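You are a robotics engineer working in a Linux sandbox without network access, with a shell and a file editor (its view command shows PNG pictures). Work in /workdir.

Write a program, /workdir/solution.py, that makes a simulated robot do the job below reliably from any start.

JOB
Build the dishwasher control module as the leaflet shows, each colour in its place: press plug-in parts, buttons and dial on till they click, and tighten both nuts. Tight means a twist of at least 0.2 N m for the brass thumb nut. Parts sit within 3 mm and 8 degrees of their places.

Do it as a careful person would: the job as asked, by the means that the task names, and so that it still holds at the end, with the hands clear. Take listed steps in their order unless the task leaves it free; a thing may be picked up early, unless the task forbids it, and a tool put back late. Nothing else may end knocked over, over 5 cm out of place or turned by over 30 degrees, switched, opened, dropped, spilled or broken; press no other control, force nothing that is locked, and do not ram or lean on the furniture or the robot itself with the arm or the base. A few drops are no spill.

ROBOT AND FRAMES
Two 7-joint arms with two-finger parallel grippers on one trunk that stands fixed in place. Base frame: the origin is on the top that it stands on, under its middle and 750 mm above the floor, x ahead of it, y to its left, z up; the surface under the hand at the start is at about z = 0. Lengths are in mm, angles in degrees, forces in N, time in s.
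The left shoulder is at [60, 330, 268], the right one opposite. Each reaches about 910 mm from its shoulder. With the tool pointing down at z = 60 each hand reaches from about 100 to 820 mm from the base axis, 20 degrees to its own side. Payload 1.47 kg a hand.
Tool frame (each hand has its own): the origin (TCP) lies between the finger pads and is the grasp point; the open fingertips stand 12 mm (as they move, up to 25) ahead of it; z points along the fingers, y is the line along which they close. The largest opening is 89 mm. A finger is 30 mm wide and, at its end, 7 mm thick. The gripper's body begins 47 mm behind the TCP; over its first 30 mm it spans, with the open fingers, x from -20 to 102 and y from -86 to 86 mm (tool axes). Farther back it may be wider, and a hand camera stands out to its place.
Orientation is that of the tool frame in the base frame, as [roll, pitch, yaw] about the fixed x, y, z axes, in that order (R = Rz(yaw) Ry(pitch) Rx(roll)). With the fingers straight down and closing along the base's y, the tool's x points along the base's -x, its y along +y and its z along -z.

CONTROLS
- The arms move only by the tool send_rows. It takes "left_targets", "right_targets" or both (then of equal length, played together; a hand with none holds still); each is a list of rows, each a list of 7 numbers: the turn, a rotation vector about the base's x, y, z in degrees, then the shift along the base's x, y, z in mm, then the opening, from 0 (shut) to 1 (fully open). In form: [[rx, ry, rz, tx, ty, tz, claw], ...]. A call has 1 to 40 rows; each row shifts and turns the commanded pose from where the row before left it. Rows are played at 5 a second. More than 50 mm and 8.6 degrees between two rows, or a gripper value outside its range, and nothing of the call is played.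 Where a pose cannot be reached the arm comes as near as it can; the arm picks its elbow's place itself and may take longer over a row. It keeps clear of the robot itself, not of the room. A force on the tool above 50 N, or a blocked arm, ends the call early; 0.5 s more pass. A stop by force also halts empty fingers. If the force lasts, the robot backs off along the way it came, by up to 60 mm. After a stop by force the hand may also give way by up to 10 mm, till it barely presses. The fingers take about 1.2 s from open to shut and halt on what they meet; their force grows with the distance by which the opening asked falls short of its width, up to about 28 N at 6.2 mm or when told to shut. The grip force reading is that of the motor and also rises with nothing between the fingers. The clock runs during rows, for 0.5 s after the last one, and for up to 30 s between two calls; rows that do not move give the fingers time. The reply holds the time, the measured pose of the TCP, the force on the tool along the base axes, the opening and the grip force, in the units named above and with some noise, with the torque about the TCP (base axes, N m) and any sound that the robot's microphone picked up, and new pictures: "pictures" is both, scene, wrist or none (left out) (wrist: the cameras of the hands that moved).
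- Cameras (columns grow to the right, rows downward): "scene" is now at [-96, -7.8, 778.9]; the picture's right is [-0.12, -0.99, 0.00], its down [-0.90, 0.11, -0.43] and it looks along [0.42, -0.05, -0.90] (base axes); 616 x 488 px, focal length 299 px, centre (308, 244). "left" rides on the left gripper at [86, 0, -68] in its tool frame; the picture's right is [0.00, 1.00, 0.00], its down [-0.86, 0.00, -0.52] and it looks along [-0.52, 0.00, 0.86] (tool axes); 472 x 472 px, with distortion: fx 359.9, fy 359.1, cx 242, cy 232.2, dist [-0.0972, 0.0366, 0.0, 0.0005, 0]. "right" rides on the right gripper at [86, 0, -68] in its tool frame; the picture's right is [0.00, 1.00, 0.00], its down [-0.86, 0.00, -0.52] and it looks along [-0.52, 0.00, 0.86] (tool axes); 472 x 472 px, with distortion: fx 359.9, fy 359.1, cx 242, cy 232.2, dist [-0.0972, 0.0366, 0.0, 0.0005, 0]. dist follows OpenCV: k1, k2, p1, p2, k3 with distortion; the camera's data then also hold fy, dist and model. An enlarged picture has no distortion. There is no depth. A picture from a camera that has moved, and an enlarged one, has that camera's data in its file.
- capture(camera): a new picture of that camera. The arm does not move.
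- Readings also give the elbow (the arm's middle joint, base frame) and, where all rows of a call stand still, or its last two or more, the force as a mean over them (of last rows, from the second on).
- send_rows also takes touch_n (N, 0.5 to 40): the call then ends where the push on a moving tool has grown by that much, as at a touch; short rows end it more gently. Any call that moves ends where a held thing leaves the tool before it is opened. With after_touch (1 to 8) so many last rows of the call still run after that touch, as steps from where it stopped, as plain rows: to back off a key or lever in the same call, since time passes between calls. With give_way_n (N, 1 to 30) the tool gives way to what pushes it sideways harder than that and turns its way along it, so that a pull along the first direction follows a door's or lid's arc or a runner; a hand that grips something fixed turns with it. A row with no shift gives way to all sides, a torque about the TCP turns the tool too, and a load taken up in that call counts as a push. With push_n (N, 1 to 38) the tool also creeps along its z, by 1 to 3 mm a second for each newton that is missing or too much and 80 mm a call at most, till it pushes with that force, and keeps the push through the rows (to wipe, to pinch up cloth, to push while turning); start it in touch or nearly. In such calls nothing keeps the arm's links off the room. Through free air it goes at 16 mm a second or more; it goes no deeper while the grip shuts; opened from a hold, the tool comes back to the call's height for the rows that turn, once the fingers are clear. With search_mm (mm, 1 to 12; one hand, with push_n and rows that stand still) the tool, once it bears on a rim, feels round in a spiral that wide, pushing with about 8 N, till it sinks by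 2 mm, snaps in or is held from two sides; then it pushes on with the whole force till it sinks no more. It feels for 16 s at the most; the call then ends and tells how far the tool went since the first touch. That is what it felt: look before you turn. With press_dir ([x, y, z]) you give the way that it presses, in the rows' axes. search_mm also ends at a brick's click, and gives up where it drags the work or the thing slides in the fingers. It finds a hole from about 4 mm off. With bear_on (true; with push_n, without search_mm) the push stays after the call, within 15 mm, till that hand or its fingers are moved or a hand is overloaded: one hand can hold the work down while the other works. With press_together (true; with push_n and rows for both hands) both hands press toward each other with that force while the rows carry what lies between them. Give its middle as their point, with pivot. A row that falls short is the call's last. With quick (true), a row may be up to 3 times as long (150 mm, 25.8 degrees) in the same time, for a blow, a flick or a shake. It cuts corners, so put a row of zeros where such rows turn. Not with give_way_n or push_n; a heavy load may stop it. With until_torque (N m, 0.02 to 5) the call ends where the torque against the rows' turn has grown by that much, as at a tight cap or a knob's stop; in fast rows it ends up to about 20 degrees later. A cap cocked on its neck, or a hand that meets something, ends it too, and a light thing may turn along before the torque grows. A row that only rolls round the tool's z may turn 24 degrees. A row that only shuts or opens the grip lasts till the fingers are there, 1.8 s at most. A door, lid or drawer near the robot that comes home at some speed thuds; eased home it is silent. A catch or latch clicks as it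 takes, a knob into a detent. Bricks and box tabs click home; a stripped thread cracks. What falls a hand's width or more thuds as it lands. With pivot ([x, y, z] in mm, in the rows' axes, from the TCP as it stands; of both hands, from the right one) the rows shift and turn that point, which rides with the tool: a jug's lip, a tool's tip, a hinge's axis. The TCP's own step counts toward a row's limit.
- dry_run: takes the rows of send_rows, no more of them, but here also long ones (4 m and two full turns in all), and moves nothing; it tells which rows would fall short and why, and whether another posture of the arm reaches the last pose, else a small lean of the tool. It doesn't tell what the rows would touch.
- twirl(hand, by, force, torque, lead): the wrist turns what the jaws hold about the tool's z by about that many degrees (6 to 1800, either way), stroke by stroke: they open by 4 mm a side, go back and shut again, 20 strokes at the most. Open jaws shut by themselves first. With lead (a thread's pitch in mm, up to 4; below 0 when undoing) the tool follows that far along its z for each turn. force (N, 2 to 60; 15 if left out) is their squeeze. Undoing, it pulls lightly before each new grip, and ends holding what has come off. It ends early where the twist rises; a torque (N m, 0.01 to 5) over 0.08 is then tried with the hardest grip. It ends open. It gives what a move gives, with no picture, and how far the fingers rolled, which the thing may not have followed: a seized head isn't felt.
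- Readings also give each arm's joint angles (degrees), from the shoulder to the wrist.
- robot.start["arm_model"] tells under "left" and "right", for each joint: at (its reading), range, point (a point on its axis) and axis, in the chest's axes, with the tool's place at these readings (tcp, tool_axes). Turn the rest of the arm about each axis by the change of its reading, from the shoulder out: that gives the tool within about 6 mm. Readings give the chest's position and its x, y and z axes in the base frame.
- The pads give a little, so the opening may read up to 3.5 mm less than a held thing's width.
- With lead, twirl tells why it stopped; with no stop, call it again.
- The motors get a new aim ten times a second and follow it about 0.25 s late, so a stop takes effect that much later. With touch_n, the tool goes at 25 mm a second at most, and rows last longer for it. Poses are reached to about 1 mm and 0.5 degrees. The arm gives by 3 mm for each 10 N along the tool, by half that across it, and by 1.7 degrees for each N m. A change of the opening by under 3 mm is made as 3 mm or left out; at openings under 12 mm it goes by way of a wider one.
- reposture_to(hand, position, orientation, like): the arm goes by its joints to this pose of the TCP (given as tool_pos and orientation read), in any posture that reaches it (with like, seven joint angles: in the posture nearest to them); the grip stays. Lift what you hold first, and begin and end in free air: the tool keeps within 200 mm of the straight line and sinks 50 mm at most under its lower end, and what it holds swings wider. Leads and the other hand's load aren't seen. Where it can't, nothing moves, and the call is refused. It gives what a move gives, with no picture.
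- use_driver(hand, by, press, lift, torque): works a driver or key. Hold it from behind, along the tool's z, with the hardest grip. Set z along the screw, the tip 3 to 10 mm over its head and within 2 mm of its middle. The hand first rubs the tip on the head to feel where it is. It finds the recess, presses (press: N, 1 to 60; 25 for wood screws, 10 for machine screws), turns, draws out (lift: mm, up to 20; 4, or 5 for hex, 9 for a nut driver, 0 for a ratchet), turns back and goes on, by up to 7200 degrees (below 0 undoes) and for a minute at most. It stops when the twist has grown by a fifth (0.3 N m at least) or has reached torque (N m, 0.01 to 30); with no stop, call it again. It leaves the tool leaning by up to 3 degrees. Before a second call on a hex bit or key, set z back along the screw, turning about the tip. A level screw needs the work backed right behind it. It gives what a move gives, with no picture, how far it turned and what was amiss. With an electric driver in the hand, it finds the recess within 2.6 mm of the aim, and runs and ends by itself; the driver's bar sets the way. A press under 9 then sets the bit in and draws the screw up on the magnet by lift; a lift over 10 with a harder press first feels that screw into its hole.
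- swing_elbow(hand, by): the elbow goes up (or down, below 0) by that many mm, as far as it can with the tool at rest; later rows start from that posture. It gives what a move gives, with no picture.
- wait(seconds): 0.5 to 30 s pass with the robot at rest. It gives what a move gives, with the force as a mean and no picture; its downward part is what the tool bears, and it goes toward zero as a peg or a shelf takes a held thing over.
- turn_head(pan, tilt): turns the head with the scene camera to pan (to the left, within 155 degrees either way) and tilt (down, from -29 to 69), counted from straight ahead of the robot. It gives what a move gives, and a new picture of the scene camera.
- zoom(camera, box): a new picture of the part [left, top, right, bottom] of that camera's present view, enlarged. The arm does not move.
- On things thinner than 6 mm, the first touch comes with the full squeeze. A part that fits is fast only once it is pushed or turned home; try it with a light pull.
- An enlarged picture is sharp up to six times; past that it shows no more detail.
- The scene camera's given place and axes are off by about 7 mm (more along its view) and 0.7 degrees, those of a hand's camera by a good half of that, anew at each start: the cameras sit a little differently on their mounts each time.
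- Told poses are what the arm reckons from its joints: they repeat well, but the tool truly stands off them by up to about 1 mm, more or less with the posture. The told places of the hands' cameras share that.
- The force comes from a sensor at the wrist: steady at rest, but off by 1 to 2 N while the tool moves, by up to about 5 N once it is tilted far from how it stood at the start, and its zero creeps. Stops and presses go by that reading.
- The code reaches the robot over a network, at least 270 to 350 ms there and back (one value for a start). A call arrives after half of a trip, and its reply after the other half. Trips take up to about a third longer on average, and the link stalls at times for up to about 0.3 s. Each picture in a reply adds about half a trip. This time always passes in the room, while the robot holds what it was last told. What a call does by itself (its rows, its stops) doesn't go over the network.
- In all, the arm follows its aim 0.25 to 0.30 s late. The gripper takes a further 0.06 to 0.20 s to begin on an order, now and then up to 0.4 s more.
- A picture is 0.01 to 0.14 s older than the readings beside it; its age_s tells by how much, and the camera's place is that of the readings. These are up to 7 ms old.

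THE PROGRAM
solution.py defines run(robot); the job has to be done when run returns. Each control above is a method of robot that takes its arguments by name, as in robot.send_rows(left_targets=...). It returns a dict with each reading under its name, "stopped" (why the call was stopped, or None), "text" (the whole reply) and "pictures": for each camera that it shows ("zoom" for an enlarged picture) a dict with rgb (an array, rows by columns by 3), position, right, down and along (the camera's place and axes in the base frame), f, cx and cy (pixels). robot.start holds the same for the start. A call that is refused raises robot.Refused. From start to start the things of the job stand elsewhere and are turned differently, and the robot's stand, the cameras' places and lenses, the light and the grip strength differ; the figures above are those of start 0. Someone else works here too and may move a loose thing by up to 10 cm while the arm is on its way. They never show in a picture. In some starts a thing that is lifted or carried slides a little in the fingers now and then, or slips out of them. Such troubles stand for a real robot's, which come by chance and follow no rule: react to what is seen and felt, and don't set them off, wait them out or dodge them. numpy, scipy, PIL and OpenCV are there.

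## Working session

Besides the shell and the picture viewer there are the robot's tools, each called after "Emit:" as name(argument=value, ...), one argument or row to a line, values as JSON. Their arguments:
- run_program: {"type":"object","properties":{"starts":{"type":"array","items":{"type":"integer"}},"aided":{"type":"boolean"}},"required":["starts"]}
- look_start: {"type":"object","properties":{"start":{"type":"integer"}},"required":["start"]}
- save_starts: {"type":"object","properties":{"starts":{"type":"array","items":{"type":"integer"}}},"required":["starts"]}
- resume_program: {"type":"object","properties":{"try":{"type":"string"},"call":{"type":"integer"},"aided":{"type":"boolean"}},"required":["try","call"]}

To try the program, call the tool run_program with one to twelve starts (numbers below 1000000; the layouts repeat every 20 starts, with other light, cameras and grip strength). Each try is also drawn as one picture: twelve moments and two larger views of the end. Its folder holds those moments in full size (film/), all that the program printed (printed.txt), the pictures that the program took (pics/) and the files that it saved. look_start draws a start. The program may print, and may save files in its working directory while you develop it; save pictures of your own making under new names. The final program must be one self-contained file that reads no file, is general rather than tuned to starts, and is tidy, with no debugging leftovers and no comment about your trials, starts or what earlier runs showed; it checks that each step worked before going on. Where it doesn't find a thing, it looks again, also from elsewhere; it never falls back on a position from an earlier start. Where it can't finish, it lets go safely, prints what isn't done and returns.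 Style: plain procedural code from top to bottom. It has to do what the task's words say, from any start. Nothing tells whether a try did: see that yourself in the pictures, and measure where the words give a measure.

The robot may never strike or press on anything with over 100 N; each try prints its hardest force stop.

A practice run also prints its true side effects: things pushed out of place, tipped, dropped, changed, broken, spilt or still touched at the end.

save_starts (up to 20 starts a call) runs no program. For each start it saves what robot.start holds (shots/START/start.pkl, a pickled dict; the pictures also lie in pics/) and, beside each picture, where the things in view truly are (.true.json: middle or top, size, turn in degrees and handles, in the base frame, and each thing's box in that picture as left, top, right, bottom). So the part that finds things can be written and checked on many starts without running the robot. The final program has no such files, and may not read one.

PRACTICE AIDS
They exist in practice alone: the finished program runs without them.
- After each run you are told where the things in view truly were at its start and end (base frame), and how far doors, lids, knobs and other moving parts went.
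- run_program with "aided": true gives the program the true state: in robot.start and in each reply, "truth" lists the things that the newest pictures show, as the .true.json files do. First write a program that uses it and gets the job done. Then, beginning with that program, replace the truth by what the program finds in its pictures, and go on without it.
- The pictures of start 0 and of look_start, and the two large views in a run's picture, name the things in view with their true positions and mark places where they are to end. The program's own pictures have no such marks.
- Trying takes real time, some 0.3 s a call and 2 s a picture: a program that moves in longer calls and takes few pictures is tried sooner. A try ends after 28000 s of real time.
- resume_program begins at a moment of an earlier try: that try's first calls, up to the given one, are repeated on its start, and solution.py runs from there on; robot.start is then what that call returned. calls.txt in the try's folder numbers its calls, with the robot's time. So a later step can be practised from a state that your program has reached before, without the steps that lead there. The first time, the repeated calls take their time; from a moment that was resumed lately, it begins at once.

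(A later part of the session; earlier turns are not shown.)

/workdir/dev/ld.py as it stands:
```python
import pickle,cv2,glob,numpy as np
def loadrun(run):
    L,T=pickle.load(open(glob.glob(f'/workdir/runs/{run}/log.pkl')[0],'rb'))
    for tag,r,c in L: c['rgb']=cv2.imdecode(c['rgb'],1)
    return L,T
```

```bash
cd /workdir; cat dev/sol/b_vision.py
```

```text
# ---------------------------------------------------------------------------------------------
# Pictures, and fitting shapes to them
# ---------------------------------------------------------------------------------------------

def tool_pose(hand):
    reading = STATE["reading"]
    return shift(*reading[hand + "_tool_pos"]) @ turn("xyz", reading[hand + "_orientation"])


def opening_of(hand):
    return STATE["reading"][hand + "_opening"]


def make_view(hand, picture):
    """A picture with its camera, the hand that took it, and the slopes of its colours."""
    told = shift(*picture["position"])
    axes = np.column_stack([picture["right"], picture["down"], picture["along"]])
    told[:3, :3] = Rotation.from_matrix(axes).as_matrix()
    rgb = np.asarray(picture["rgb"], np.float32)
    smooth = cv2.GaussianBlur(16 * np.sqrt(rgb), (0, 0), .7 if "dist" in picture else 1.3)
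    slope_u = cv2.Sobel(smooth, cv2.CV_32F, 1, 0, scale=1 / 8)
    slope_v = cv2.Sobel(smooth, cv2.CV_32F, 0, 1, scale=1 / 8)
    grain = np.percentile(np.sqrt((slope_u ** 2 + slope_v ** 2).sum(2)), 30)
    return dict(hand=hand, told=told, tool=tool_pose(hand), opening=opening_of(hand), screens=[], rgb=rgb,
                focal=np.array([picture["f"], picture.get("fy", picture["f"])]),
                centre=np.array([picture["cx"], picture["cy"]]) - .5,
                dist=np.array(picture.get("dist", np.zeros(5)), float),
                slope_u=slope_u, slope_v=slope_v, faint=.5 + 2.5 * grain, maps={})


def eye_of(view):
    return view["told"] @ STATE["mount"][view["hand"]]


def project(view, points):
    eye = eye_of(view)
    local = (np.asarray(points, float) - eye[:3, 3]) @ eye[:3, :3]
    flat = np.clip(local[..., :2] / np.maximum(local[..., 2:], 1), -2, 2)
    square = (flat ** 2).sum(-1, keepdims=True)
    stretch = 1 + view["dist"][0] * square + view["dist"][1] * square ** 2
    return view["centre"] + view["focal"] * flat * stretch


def on_level(view, pixel, z):
    """The point at height z that this pixel shows."""
    eye = eye_of(view)
    bent = (np.asarray(pixel, float) - view["centre"]) / view["focal"]
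    flat = bent
    for _ in range(5):
        square = flat @ flat
        flat = bent / (1 + view["dist"][0] * square + view["dist"][1] * square ** 2)
    ray = eye[:3, :3] @ np.r_[flat, 1]
    return eye[:3, 3] + ray * (z - eye[2, 3]) / ray[2]


def pixels_per_mm(view, point):
    eye = eye_of(view)
    return view["focal"][0] / max((point - eye[:3, 3]) @ eye[:3, 2], 50)


def sample(image, pixels):
    pixels = np.asarray(pixels, np.float32)
    grid = pixels.reshape(len(pixels), -1, 2)
    values = cv2.remap(image, grid, None, cv2.INTER_LINEAR, borderMode=cv2.BORDER_REPLICATE)
    return values.reshape(pixels.shape[:-1] + image.shape[2:])


def in_sight(view, points, border=3):
    """Which of the points lie in the picture and not behind the gripper."""
    pixels = project(view, points)
    inside = ((pixels > border) & (pixels < len(view["rgb"]) - 1 - border)).all(1)
    half, tip = view["opening"] / 2, tip_length(view["opening"])
    gripper = [box(0, 0, 56, 190, -100, -45), *view["screens"]]
    for side in (-1, 1):
        gripper += [box(0, side * (half + 6.5), 31, 12, -20, tip + 1),
                    box(0, side * (half + 18), 40, 36, -60, tip - 34)]
    to_tool = inverse(view["tool"])
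    eye = carry(to_tool, eye_of(view)[:3, 3])
    inside[inside] = ~hidden(carry(to_tool, np.asarray(points)[inside]), eye, np.array(gripper, float))
    return inside


def visible_edges(view, shape, pose):
    """The shape's edge points that the view shows, and their normals in the picture."""
    eye = carry(inverse(pose), eye_of(view)[:3, 3])
    points, tangents = [shape["points"]], [shape["tangents"]]
    for x, y, width, _, low, high, rounded in shape["solids"]:
        if rounded and high - low > 2 * shape["spacing"]:
            heights = np.arange(low + shape["spacing"], high - 1, shape["spacing"])
            toward = np.arctan2(eye[1] - y, eye[0] - x)
            spread = np.arccos(min(1, width / 2 / (np.hypot(eye[0] - x, eye[1] - y) + 1e-6)))
            for angle in (toward - spread, toward + spread):
                foot = x + width / 2 * np.cos(angle), y + width / 2 * np.sin(angle), 0
                points.append(np.outer(heights, (0, 0, 1)) + foot)
                tangents.append(np.tile((0, 0, 1), (len(heights), 1)))
    points, tangents = np.vstack(points), np.vstack(tangents)
    seen = in_sight(view, carry(pose, points))
    seen[seen] = ~hidden(points[seen], eye, shape["solids"])
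    points, tangents = points[seen], tangents[seen]
    along = project(view, carry(pose, points + .1 * tangents)) - project(view, carry(pose, points))
    return points, along[:, ::-1] * (-1, 1) / (np.linalg.norm(along, axis=1, keepdims=True) + 1e-9)


def edge_strength(view, across, along):
    """From 0 to 1: how clearly the colour changes across an edge rather than along it."""
    excess = np.maximum(np.sqrt((across ** 2).sum(-1)) - np.sqrt((along ** 2).sum(-1)), 0)
    return excess / (excess + view["faint"])


def edge_maps(view, blur):
    """Edge strength for eight directions, spread over so many pixels."""
    if blur not in view["maps"]:
        maps = []
        for angle in np.arange(8) * np.pi / 8:
            cos, sin = float(np.cos(angle)), float(np.sin(angle))
            strength = edge_strength(view, cos * view["slope_u"] + sin * view["slope_v"],
                                     cos * view["slope_v"] - sin * view["slope_u"])
            spread = cv2.GaussianBlur(cv2.dilate(strength, np.ones((blur, blur))), (0, 0), blur / 3)
            maps.append(np.pad(spread[1:-1, 1:-1], 1, constant_values=.1))
        view["maps"][blur] = np.array(maps)
    return view["maps"][blur]


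def likely_placings(view, shape, guesses, span, step, axes):
    """Slides each guess over a grid along two axes; gives the poses that meet most edges, best first."""
    line = np.arange(-span, span + step / 2, step)
    grid = np.stack(np.meshgrid(line, line), -1).reshape(-1, 2).astype(np.float32)
    maps = edge_maps(view, 1 + 2 * int(step * pixels_per_mm(view, guesses[0][:3, 3]) / 2))
    found = []
    for guess in guesses:
        points, normals = visible_edges(view, shape, guess)
        if len(points) < 20:
            continue
        every = 1 + len(points) // 300
        points, normals = carry(guess, points[::every]), normals[::every]
        pixels = project(view, points)
        drift = np.array([(project(view, points + axis) - pixels).ravel() for axis in axes], np.float32)
        places = (pixels + .5).astype(np.float32) + (grid @ drift).reshape(len(grid), -1, 2)
        places = places.astype(int).clip(0, maps.shape[1] - 1)
        bins = np.round(np.arctan2(normals[:, 1], normals[:, 0]) / np.pi * 8).astype(int) % 8
        scores = maps[bins, places[..., 1], places[..., 0]].mean(1)
        peaks = np.flatnonzero(scores == cv2.dilate(scores.reshape(len(line), -1), np.ones((3, 3))).ravel())
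        found += [(scores[k], shift(*(grid[k] @ axes)) @ guess) for k in peaks[np.argsort(-scores[peaks])][:4]]
    return [pose for _, pose in sorted(found, key=lambda entry: -entry[0])]


def match_edges(view, shape, pose, reach):
    """Pairs the shape's visible edge points with the picture's edges within reach (mm) of them."""
    points, normals = visible_edges(view, shape, pose)
    if len(points) < 20:
        return None
    scale = pixels_per_mm(view, carry(pose, points.mean(0)))
    reach = max(reach * scale, 1.5)
    offsets = np.linspace(-reach - 1, reach + 1, 2 * int(2 * reach + 2) + 1)
    pixels = project(view, carry(pose, points))
    line = pixels[:, None] + offsets[:, None] * normals[:, None]
    slope_u, slope_v = sample(view["slope_u"], line), sample(view["slope_v"], line)
    cos, sin = normals[:, :1, None], normals[:, 1:, None]
    across, along = cos * slope_u + sin * slope_v, cos * slope_v - sin * slope_u
    steep, strength = np.linalg.norm(across, axis=2), edge_strength(view, across, along)[:, 1:-1]
    before, here, after = steep[:, :-2], steep[:, 1:-1], steep[:, 2:]
    merit = (here >= before) & (here > after)
    merit = merit * strength * np.sqrt(here) * np.exp(-(offsets[1:-1] / reach) ** 2)
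    pick = np.arange(len(points)), merit.argmax(1)
    between = .5 * (before - after)[pick] / np.minimum((before - 2 * here + after)[pick], -1e-6)
    miss = offsets[1:-1][pick[1]] + between.clip(-1, 1) * (offsets[1] - offsets[0])
    return dict(points=points, normals=normals, pixels=pixels + miss[:, None] * normals, miss=miss,
                strength=strength[pick] * (merit[pick] > 0), reach=reach, scale=scale)


def edge_equations(view, pose, pairs):
    """The weighted misses of paired edges, the points, and how moving a point changes its miss."""
    points = carry(pose, pairs["points"])
    pixels = project(view, points)
    miss = ((pairs["pixels"] - pixels) * pairs["normals"]).sum(1)
    slope = np.stack([((project(view, points + .1 * axis) - pixels) * pairs["normals"]).sum(1) / .1
                      for axis in np.eye(3)], 1)
    weight = pairs["strength"] / np.sqrt(1 + (3 * miss / pairs["reach"]) ** 2) / 2
    return miss * weight, points, slope * weight[:, None]


def motion_columns(points, slope, origin, axes):
    return np.c_[slope @ axes, np.radians(np.cross(points - origin, slope) @ axes)]


def agreement(pairs):
    """For each edge point, from 0 to 1: how clearly the picture shows it just where it belongs."""
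    return pairs["strength"] * np.exp(-(pairs["miss"] / max(.6 * pairs["scale"], 1.2)) ** 2)


def fit_quality(pairs):
    return 0 if pairs is None else agreement(pairs).mean()


def all_round_quality(view, shape, pose):
    """The quality of a fit, with its weakest side counting for half."""
    pairs = match_edges(view, shape, pose, .8)
    if pairs is None:
        return 0
    bearings, agreed = heading((pairs["pixels"] - project(view, pose[:3, 3])).T), agreement(pairs)
    sides = [agreed[np.abs(wrap(bearings - bearing)) < 45] for bearing in range(0, 360, 30)]
    return (agreed.mean() + min(side.mean() for side in sides if len(side))) / 2


def evidence(view, shape, pose, quality):
    """How strongly a fit speaks for a shape: long outlines count for more."""
    return (quality - .3) * np.sqrt(len(visible_edges(view, shape, pose)[0]))


def refine(view, shape, pose, slack, axes=np.eye(3), reaches=(1.6, 1.2, .8, .8), other_views=()):
    """Fits a nearly right pose, free by the slack in six directions; gives its quality and the pose."""
    views, slack, total = [view, *other_views], np.array(slack, float) + 1e-4, np.zeros(6)
    for reach in reaches:
        pairs = [match_edges(view, shape, pose, reach) for view in views]
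        if not all(pairs):
            return 0, pose
        for _ in range(2):
            equations = [edge_equations(view, pose, pair) for view, pair in zip(views, pairs)]
            miss, points, slope = map(np.concatenate, zip(*equations))
            columns = motion_columns(points, slope, pose[:3, 3], axes)
            step = np.linalg.solve(columns.T @ columns + np.diag(slack ** -2), columns.T @ miss - total / slack ** 2)
            pose, total = nudged(pose, step, axes), total + step
    return np.mean([fit_quality(match_edges(view, shape, pose, reaches[-1])) for view in views]), pose


def best_of(fits, otherwise):
    return max(fits, key=lambda fit: fit[0], default=(0, otherwise))


def fit_flat(view, shape, guess, span, angles=(0,), step=1., slack=(9, 9, 0, 0, 0, 5), tries=3):
    """Fits a shape that rests at a known height, within span of the guess and at one of these turns."""
    lifts = np.arange(-(slack[2] // 2), slack[2] // 2 + 1) * 2.5
    guesses = [nudged(guess, np.r_[0, 0, lift, 0, 0, angle], np.eye(3)) for angle in angles for lift in lifts]
    placings = likely_placings(view, shape, guesses, span, step, np.eye(3)[:2])[:tries]
    return best_of([refine(view, shape, pose, slack, reaches=(1.6 * step, 1.2, .8, .8)) for pose in placings], guess)


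def calibrate(hand, views, shape, poses):
    """Works out how a hand's camera sits on its mount from several views of one thing."""
    pairs = [match_edges(view, shape, pose, 1.2) for view, pose in zip(views, poses)]
    pose, total = laid_flat(poses[-1], 0), np.zeros(12)
    slack = np.array([30, 30, 1e-3, 1e-3, 1e-3, 10, 2.5, 2.5, 6, .35, .35, .35])
    for round_ in range(16):
        if round_ in (10, 13):
            pairs = [match_edges(view, shape, pose, 1.) for view in views]
        normal, pull = np.diag(slack ** -2), -total / slack ** 2
        for view, pair in zip(views, pairs):
            miss, points, slope = edge_equations(view, pose, dict(pair, reach=pair["reach"] + 30 * .5 ** round_))
            eye = eye_of(view)
            columns = np.c_[motion_columns(points, slope, pose[:3, 3], np.eye(3)),
                            -motion_columns(points, slope, eye[:3, 3], eye[:3, :3])]
            normal, pull = normal + columns.T @ columns, pull + columns.T @ miss
        step = np.linalg.solve(normal, pull)
        pose, total = nudged(pose, step[:6], np.eye(3)), total + step
        STATE["mount"][hand] = STATE["mount"][hand] @ nudged(np.eye(4), step[6:], np.eye(3))
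    return min(fit_quality(match_edges(view, shape, pose, .8)) for view in views), pose
```

```bash
cd /workdir; cat dev/lg.sh; dev/lg.sh 022_start43 480 520 170 | head -40; echo; dev/lg.sh 022_start54 965 1000 170 | head -40
```

```text
#!/bin/bash
# lg.sh RUN from to : compact log between robot times
awk -v a=$2 -v b=$3 '$1>=a && $1<=b' /workdir/runs/$1/log.txt | grep -v "capture\| zoom " | sed 's/ like\[[^]]*\] o/ o/; s/STOP stopped in row \([0-9]*\) ([a-z]* hand): the force on the tool changed.*/TOUCH\1/; s/  */ /g; s/ ([0-9.]*s)//; s/'"'"'//g; s/ Tz-\?0.0[0-2]\? / /' | cut -c1-${4:-170}
 480.9 #225 l send 4 [467.1 304.3 59.7] az174 t-10.1 F[0.1, -0.5, 0.4] o 30.8 
 483.1 #226 l send 7 {touch_n: 4} [467.1 303.6 35.1] az174 t-10.2 F[0.2, -0.6, 0.7] o 30.8 
 484.8 #227 l send 4 {touch_n: 4} [467.7 304. 28.4] az174 t-10.2 F[0.0, -0.5, 0.4] o 30.8 
 486.4 #228 l send 1 [467.6 304. 28.7] az173 t-9.9 F[0.0, -0.6, 0.8] o 19.9 
 488.1 #229 l send 4 {touch_n: 9} [467.3 303.6 38.1] az173 t-9.9 F[0.1, -0.5, 0.5] o 19.9 
 490.0 #230 l send 5 [467.2 304.2 113.4] az173 t-9.9 F[-0.2, -0.2, 0.2] o 19.9 
 490.0 plan_setting_down cost 6.3 [371. 25.5 33. ] az-60 t66.0
 493.5 #231 l send 10 [467.8 304.1 320.3] az173 t-9.9 F[-0.2, -0.7, 0.2] o 19.9 
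 493.5 #231 reposture_to EXC Refused it found no way there; nothing moved {position: array([371., 26., 320.]), like: array([ 72., -37., -46., 163., -48., -17., 11.])}
 495.2 #232 l send 2 [467.8 304.2 320.2] az173 t-9.9 F[0.0, -0.6, 0.2] o 19.9 
 497.3 #233 l send 6 [289.1 304.4 319.5] az173 t-9.9 F[0.0, -0.7, 0.2] o 19.9 
 497.3 draw_back left
 500.1 #234 l repo 0 [330. 164.6 320.1] az61 t39.6 j[-38. 25. 123. 143. 108. -94. 17.] o 19.9 
 500.1 #234 reposture_to EXC Refused it found no way there; nothing moved {position: array([371., 26., 320.]), like: array([ 72., -37., -46., 163., -48., -17., 11.])}
 500.1 #234 reposture_to EXC Refused it found no way there; nothing moved {position: array([290., 26., 320.]), like: array([ 92., -52., -16., 167., 79., -26., -81.])}
 502.7 #235 l send 5 [330.1 164.8 400.3] az61 t39.5 F[0.1, -0.7, 0.9] Tz0.09 o 19.9 
 502.7 #235 reposture_to EXC Refused it found no way there; nothing moved {position: array([351., 95., 400.]), like: array([130., -37., -39., 152., 78., -88., -29.])}
 502.7 #235 reposture_to EXC Refused it found no way there; nothing moved {position: array([320., 165., 400.]), like: array([ 32., -31., 0., 117., 0., 94., 32.])}
 502.7 #235 reposture_to EXC Refused it found no way there; nothing moved {position: array([320., 165., 320.]), like: array([ 32., -34., 0., 132., 0., 81., 32.])}
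 502.7 #235 reposture_to EXC Refused it found no way there; nothing moved {position: array([371., 26., 320.]), like: array([ 72., -37., -46., 163., -48., -17., 11.])}
 502.7 PRINT Setback: the left hand found no way
 502.7 == ROUND (relay, -4, 42, 22)
 502.7 plan_setting_down cost 7.4 [364.5 19. 33. ] az-30 t66.0
 508.7 #236 l repo 0 [364.3 19.5 118.4] az-30 t66.0 j[ 99. 34. -35. 165. 26. -67. 25.] o 19.9 
 510.4 #237 l send 4 [364.8 18.8 61.9] az-30 t66.0 F[0.4, -0.7, 0.8] Tz0.08 o 19.9 
 513.0 #238 l send 9 {touch_n: 4} [364.9 18.6 33.6] az-30 t66.0 F[0.2, -0.7, 0.9] Tz0.09 o 19.9 
 515.8 #239 l send 14 {touch_n: 2} [364.9 18.6 27.2] az-30 t66.0 F[0.4, -0.8, 1.6] Tz0.06 o 19.9 TOUCH10
 517.3 #240 l send 1 [364.9 18.6 27.1] az-30 t66.0 F[0.4, -0.6, 0.9] Tz0.06 o 30.0 
 519.1 #241 l send 5 [364.3 18.1 112.4] az-30 t66.0 F[0.0, -0.5, 0.7] Tz0.07 o 30.0 
 519.1 plan_grip relay cost 2.5 left fit gap5 [380.5 9.7 33.4] az61 t0.0

 967.2 #469 r send 1 [ 233.2 -296.4 148.7] az94 t-15.0 F[-0.4, -0.8, 0.0] Tz0.06 o 27.9 
 968.9 #470 r send 4 [ 233. -297.5 95.5] az94 t-14.7 F[-0.6, -1.0, 0.2] Tz0.07 o 27.9 
 971.2 #471 r send 7 {touch_n: 4} [ 232.4 -296.6 69.7] az94 t-14.7 F[-0.5, -0.9, 0.4] Tz0.06 o 27.9 
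 972.6 #472 r send 3 {touch_n: 4} [ 232.7 -297.1 64.1] az95 t-14.7 F[-0.5, -0.9, 0.0] Tz0.06 o 27.9 
 974.1 #473 r send 1 [ 232.7 -297. 64.1] az94 t-14.9 F[-0.9, -1.5, 0.4] Tz0.04 o 12.0 
 975.8 #474 r send 4 {touch_n: 9} [ 232.1 -297.1 74.1] az94 t-14.8 F[-0.3, -1.0, -1.8] Tz0.05 o 12.0 
 977.6 #475 r send 5 [ 232. -296.3 149.5] az94 t-14.8 F[-0.4, -0.9, -1.9] Tz0.05 o 12.0 
 980.2 #476 r send 6 [ 232.5 -296.8 319.6] az94 t-14.8 F[-0.2, -1.1, -1.4] Tz0.05 o 12.0 
 981.5 #477 r send 2 [ 232.5 -296.9 319.5] az94 t-14.8 F[-0.2, -1.0, -1.4] Tz0.05 o 12.0 
 981.5 draw_back right
 981.5 PRINT Setback: the right hand found no way
 981.5 == ROUND (fascia, 0, 0, 24)
 981.5 dry ok
 981.5 dry ok
 981.5 plan_setting_down cost 21.4 [ 233.2 -296.8 69.6] az94 t-15.0
 984.3 #478 r repo 0 [ 233.2 -297.1 154.7] az94 t-14.9 j[ 73. -74. -38. 168. -44. 97. -28.] o 12.0 
 986.0 #479 r send 4 [ 232.8 -296.9 99.1] az94 t-14.9 F[-0.4, -1.1, -1.7] Tz0.05 o 12.0 
 988.6 #480 r send 9 {touch_n: 4} [ 233.9 -296.5 69.7] az94 t-15.2 F[-0.3, -0.9, -1.9] Tz0.05 o 12.0 
 990.9 #481 r send 14 {touch_n: 2} [ 234.4 -296.4 65.4] az94 t-15.2 F[-0.6, -0.8, -1.0] Tz0.07 o 12.0 TOUCH7
 992.4 #482 r send 1 [ 234.5 -296.5 65.4] az94 t-15.2 F[-0.6, -0.9, 0.4] Tz0.07 o 21.6 
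 994.2 #483 r send 5 [ 233.5 -296.3 150. ] az94 t-15.2 F[-0.6, -1.0, -0.1] Tz0.06 o 21.6 
 997.7 #484 r repo 0 [ 380.2 -540.4 329.4] az-0 t36.1 j[-47. -40. 2. 146. 34. 52. -62.] o 21.6 
 999.7 #485 r send 1 [ 380.3 -539.9 329.1] az-0 t36.1 F[-0.5, -0.9, 0.3] Tz0.12 o 88.8 
```

```bash
cd /workdir; cat dev/off.py; cat dev/mock.py
```

```text
import sys,glob,time,pickle; sys.path.insert(0,'/workdir/dev')
for f in sorted(glob.glob('/workdir/dev/sol/[a-y]_*.py')): exec(compile(open(f).read(),f,'exec'))
from ld import loadrun; from sheet import sheet
np.set_printoptions(precision=2,suppress=True,linewidth=200)
def reset(): STATE.update(mount={h:np.eye(4) for h in HANDS},things=[],trays=[])
def V(r,c):
    STATE['reading']=r
    h=min(HANDS,key=lambda h:np.linalg.norm(np.array(r[h+'_tool_pos'])-c['position']))
    return make_view(h,c)
def draw(v,shape,pose,txt='',k=1):
    im=cv2.resize(v['rgb'][:,:,::-1].astype(np.uint8),None,fx=k,fy=k); P,_=visible_edges(v,shape,pose)
    for u,w in (project(v,carry(pose,P))+.5)*k-.5: cv2.circle(im,(int(u*16),int(w*16)),18,(255,0,255),-1,cv2.LINE_AA,4)
    cv2.putText(im,txt,(5,24),0,.8,(0,0,255),2); return im
def tw(T): return np.r_[T[:3,3],Rotation.from_matrix(T[:3,:3]).as_rotvec(degrees=True)]
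ALL=sorted({n for n,*_ in PLUG_INS+NUTS+KNOBS})
def setup(s,L,fast=True):
    M=pickle.load(open('/workdir/dev/mounts.pkl','rb')); STATE['mount']=M[s]
    import os
    f=f'/workdir/dev/cache/{s}.pkl'; os.makedirs('/workdir/dev/cache',exist_ok=True)
    if not os.path.exists(f):
        vs=[V(r,c) for tag,r,c in L if tag=='survey']; D={}
        D['trays']=[fit_large('tray',vs,g,3)[1] for sc,g in rough_places('tray',vs) if sc>.45]
        for n in ('housing','board','fascia'):
            D[n]=max(((sc*q,p) for sc,g in rough_places(n,vs) for q,p in [fit_large(n,vs,shift(0,0,8*(n!='housing'))@g,12)]),key=lambda e:e[0])[1]
        pickle.dump(D,open(f,'wb'))
    D=pickle.load(open(f,'rb')); STATE['trays']=D['trays']; return D
def pics(run):
    out=[]
    with open(f'/workdir/runs/{run}/pics.pkl','rb') as f:
        while True:
            try: out.append(pickle.load(f))
            except EOFError: return {p[0]:p for p in out}
def view_of(p):
    n,cam,r,c,st=p; STATE.update(st); STATE['reading']=r
    c=dict(c,rgb=cv2.imdecode(c['rgb'],1)); return make_view(cam,c)
def plain(v,txt='',size=None):
    im=v['rgb'][:,:,::-1].astype(np.uint8).copy(); cv2.putText(im,txt,(5,30),0,1,(0,0,255),2)
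    return cv2.resize(im,(size,size),interpolation=cv2.INTER_AREA) if size else im
def grid(ims,cols,size=300,out='/workdir/dev/s1.png'):
    ims=[cv2.resize(i,(size,size),interpolation=cv2.INTER_AREA) for i in ims]; ims+=[0*ims[0]]*(-len(ims)%cols)
    cv2.imwrite(out,np.vstack([np.hstack(ims[k:k+cols]) for k in range(0,len(ims),cols)]))
def idlog(run):
    import re; out=[]; n=None
    for l in open(f'/workdir/runs/{run}/log.txt'):
        m=re.search(r'#(\d+) zoom',l)
        if m: n=int(m[1])
        m=re.search(r'identify \[([^]]*)\] -> (.*) \(',l)
        if m: out.append((n,np.array(m[1].split(),float),m[2]))
    return out
# planner-only mock: real survey pictures for the clutter, true poses for the things, ideal kinematics
import sys,glob,time,pickle,json; sys.path.insert(0,'/workdir/dev')
for f in sorted(glob.glob('/workdir/dev/sol/[a-y]_*.py')): exec(compile(open(f).read(),f,'exec'))
from ld import loadrun
np.set_printoptions(precision=0,suppress=True,linewidth=200)
def nm(n):
    for k in ('relay','fuse','buzzer','display','nut','dial'):
        if k in n: return k
    if 'plug' in n: return n.split()[0]+' plug'
    if 'cap' in n: return n.split()[0]+' cap'
class Robot:
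    class Refused(Exception): pass
    def __init__(s,start): s.start=start; s.r=dict(start); s.n=Counter()
    def put(s,h,T,q):
        q,short=solve_arm(h,T[None],np.array([q],float)); T=arm_frames(h,q)[0][0]
        s.r=dict(s.r); s.r[h+'_tool_pos']=T[:3,3]; s.r[h+'_orientation']=Rotation.from_matrix(T[:3,:3]).as_euler('xyz',degrees=True); s.r[h+'_joint angles']=q[0]; s.r['stopped']=None; return s.r
    def reposture_to(s,hand,position,orientation,like):
        s.n['repost']+=1; s.n[f'z{int(position[2]//50*50)}']+=1; return s.put(hand,shift(*position)@turn('xyz',orientation),like)
    def dry_run(s,left_targets=None,right_targets=None):
        h='left' if left_targets else 'right'; row=(left_targets or right_targets)[0]; T=nudged(tool_pose(h),np.r_[row[3:6],row[:3]],np.eye(3))
        o=shoulder_of('right' if h=='left' else 'left'); return dict(text="no clear posture" if np.hypot(*(carry(T,(0,0,-130))-o)[:2])<180 else "")
    def send_rows(s,left_targets=None,right_targets=None,**k):
        h='left' if left_targets else 'right'; T=tool_pose(h); s.n['rows']+=1
        for row in left_targets or right_targets: T=nudged(T,np.r_[row[3:6],row[:3]],np.eye(3))
        s.r[h+'_opening']=max(row[6]*88.7,W[0])
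        return s.put(h,T,joints_of(h))
W=[0]
_take=take
def take(g):
    W[0]=g['width']; _take(g); print('  ',g['thing']['name'],g['hand'],g['aim'],f"c{g['cost']:.0f} gap{g['gap']}",g['tool'][:3,3],f"az{azimuth_of(g['tool']):.0f} t{tilt_of(g['tool']):.0f}",joints_of(g['hand'])) if g['aim']!='fit' or g['cost']>8 or not is_small(g['thing']['name']) else 0
_psd=plan_setting_down
def plan_setting_down(l):
    g=_psd(l); print('      down',f"c{g['cost']:.0f}",g['tool'][:3,3],f"az{azimuth_of(g['tool']):.0f} t{tilt_of(g['tool']):.0f}",g['joints']); return g
def look_again(*a): pass
def close_up(*a): pass
def measure_unit(hand,az): unit_close_ups(hand,az)
def take_stock(): STATE['stale']=False; print('   STOCK')
_close_on=close_on
def close_on(g): W[0]=g['width']; return _close_on(g)
_slide=slide_unit
def slide_unit(p):
    u=STATE['unit']; _slide(p); print('   SLIDE',STATE['steps'][0],u[:2,3],heading(u[:3,0]).round(),'->',STATE['unit'][:2,3],heading(STATE['unit'][:3,0]).round(),seat_room(u,STATE['steps']).round(),seat_room(STATE['unit'],STATE['steps']).round(),STATE['out'],joints_of(list(STATE['out'])[0]))
def fit(step):
    h=STATE['load']['hand']; a=carry_to_seat(step); go(h,seated_tool(step,a))
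    if step[0]=='nut':
        w=joints_of(h)[6]*STATE["arms"][h]["axis"][0][2]; print('   nut',h,tool_pose(h)[:3,3],[clear_roll(h,tool_pose(h),w,k,room_maps()) for k in (1,-1)],joints_of(h))
    let_go(3); add_to_unit(step); lift(h,HOVER)
lay_in=screw_on=press_in=fit
_db=draw_back
def draw_back(h):
    print('   DRAWBACK',h,tool_pose(h)[:3,3]); _db(h)
_ric=route_is_clear; LAST=[True]
def route_is_clear(*a):
    LAST[0]=_ric(*a); return LAST[0]
_fol=follow
def follow(h,p,s):
    if not LAST[0]: print('   DOUBTFUL',h,p[:,:3,3].ravel(),*s)
    return _fol(h,p,s)
for s in map(int,sys.argv[1:]):
    t0=time.time(); print('start',s)
    R=Robot(pickle.load(open(f'/workdir/shots/{s}/start.pkl','rb'))); begin(R); attempt(clear_the_way,None)
    L,T=loadrun(f'012_start{s}'); D=pickle.load(open(f'/workdir/dev/cache/{s}.pkl','rb')); STATE['mount']=pickle.load(open('/workdir/dev/mounts.pkl','rb'))[s]
    keep=STATE['reading']; vs=[]
    for tag,r,c in L:
        if tag=='survey': STATE['reading']=r; vs.append(make_view(min(HANDS,key=lambda h:np.linalg.norm(np.array(r[h+'_tool_pos'])-c['position'])),c))
    STATE['reading']=keep
    STATE["homes"]={n:D[n] for n in("board","fascia")}; STATE.update(unit=D['housing'],trays=[dict(name='tray',pose=p) for p in D['trays']],things=[dict(name=n,pose=D[n]) for n in('board','fascia')],stale=False); STATE['homes']['unit']=STATE['unit']
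    CL=clutter_maps(vs,grown(height_map(STATE['things']+STATE['trays']+[dict(name='unit',pose=STATE['unit'])]),16)>0)
    for t in T:
        if 'centre' in t and nm(t['name']) and max(t.get('size',[99]))<50:
            n=nm(t['name']); P=shift(*t['centre'])@turn('z',t['yaw'])
            if t['tilt']>45: P=P@turn('x',90)
            else: P=P@turn('x',t['tilt'])
            STATE['things'].append(dict(name=n,pose=settled(n,P) if t['tilt']<5 or t['tilt']>85 else P))
    note_clutter(CL)
    if s==2 and len(sys.argv)==2: STATE['unit']=STATE['homes']['unit']=shift(225,-170,0)@turn('z',-170)
    if missing_names(): print('missing',missing_names())
    for h in HANDS:
        for a in (-80,0,80):
            az=heading(STATE["unit"][:3, 3] - shoulder_of(h))+a; attempt(unit_close_ups,h,az); print('  calib',h,f"{wrap(az):.0f}->{wrap(azimuth_of(tool_pose(h))):.0f} t{tilt_of(tool_pose(h)):.0f}",end='')
    print()
    k=0
    while STATE['steps'] and k<45:
        k+=1
        if STATE['steps'][0][0] in missing_names() and all(t['name']!=STATE['steps'][0][0] for t in STATE['things']): add_to_unit(STATE['steps'][0]); continue
        attempt(work_on,STATE['steps'][0])
    print(dict(R.n),len(STATE['steps']),round(time.time()-t0))
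```

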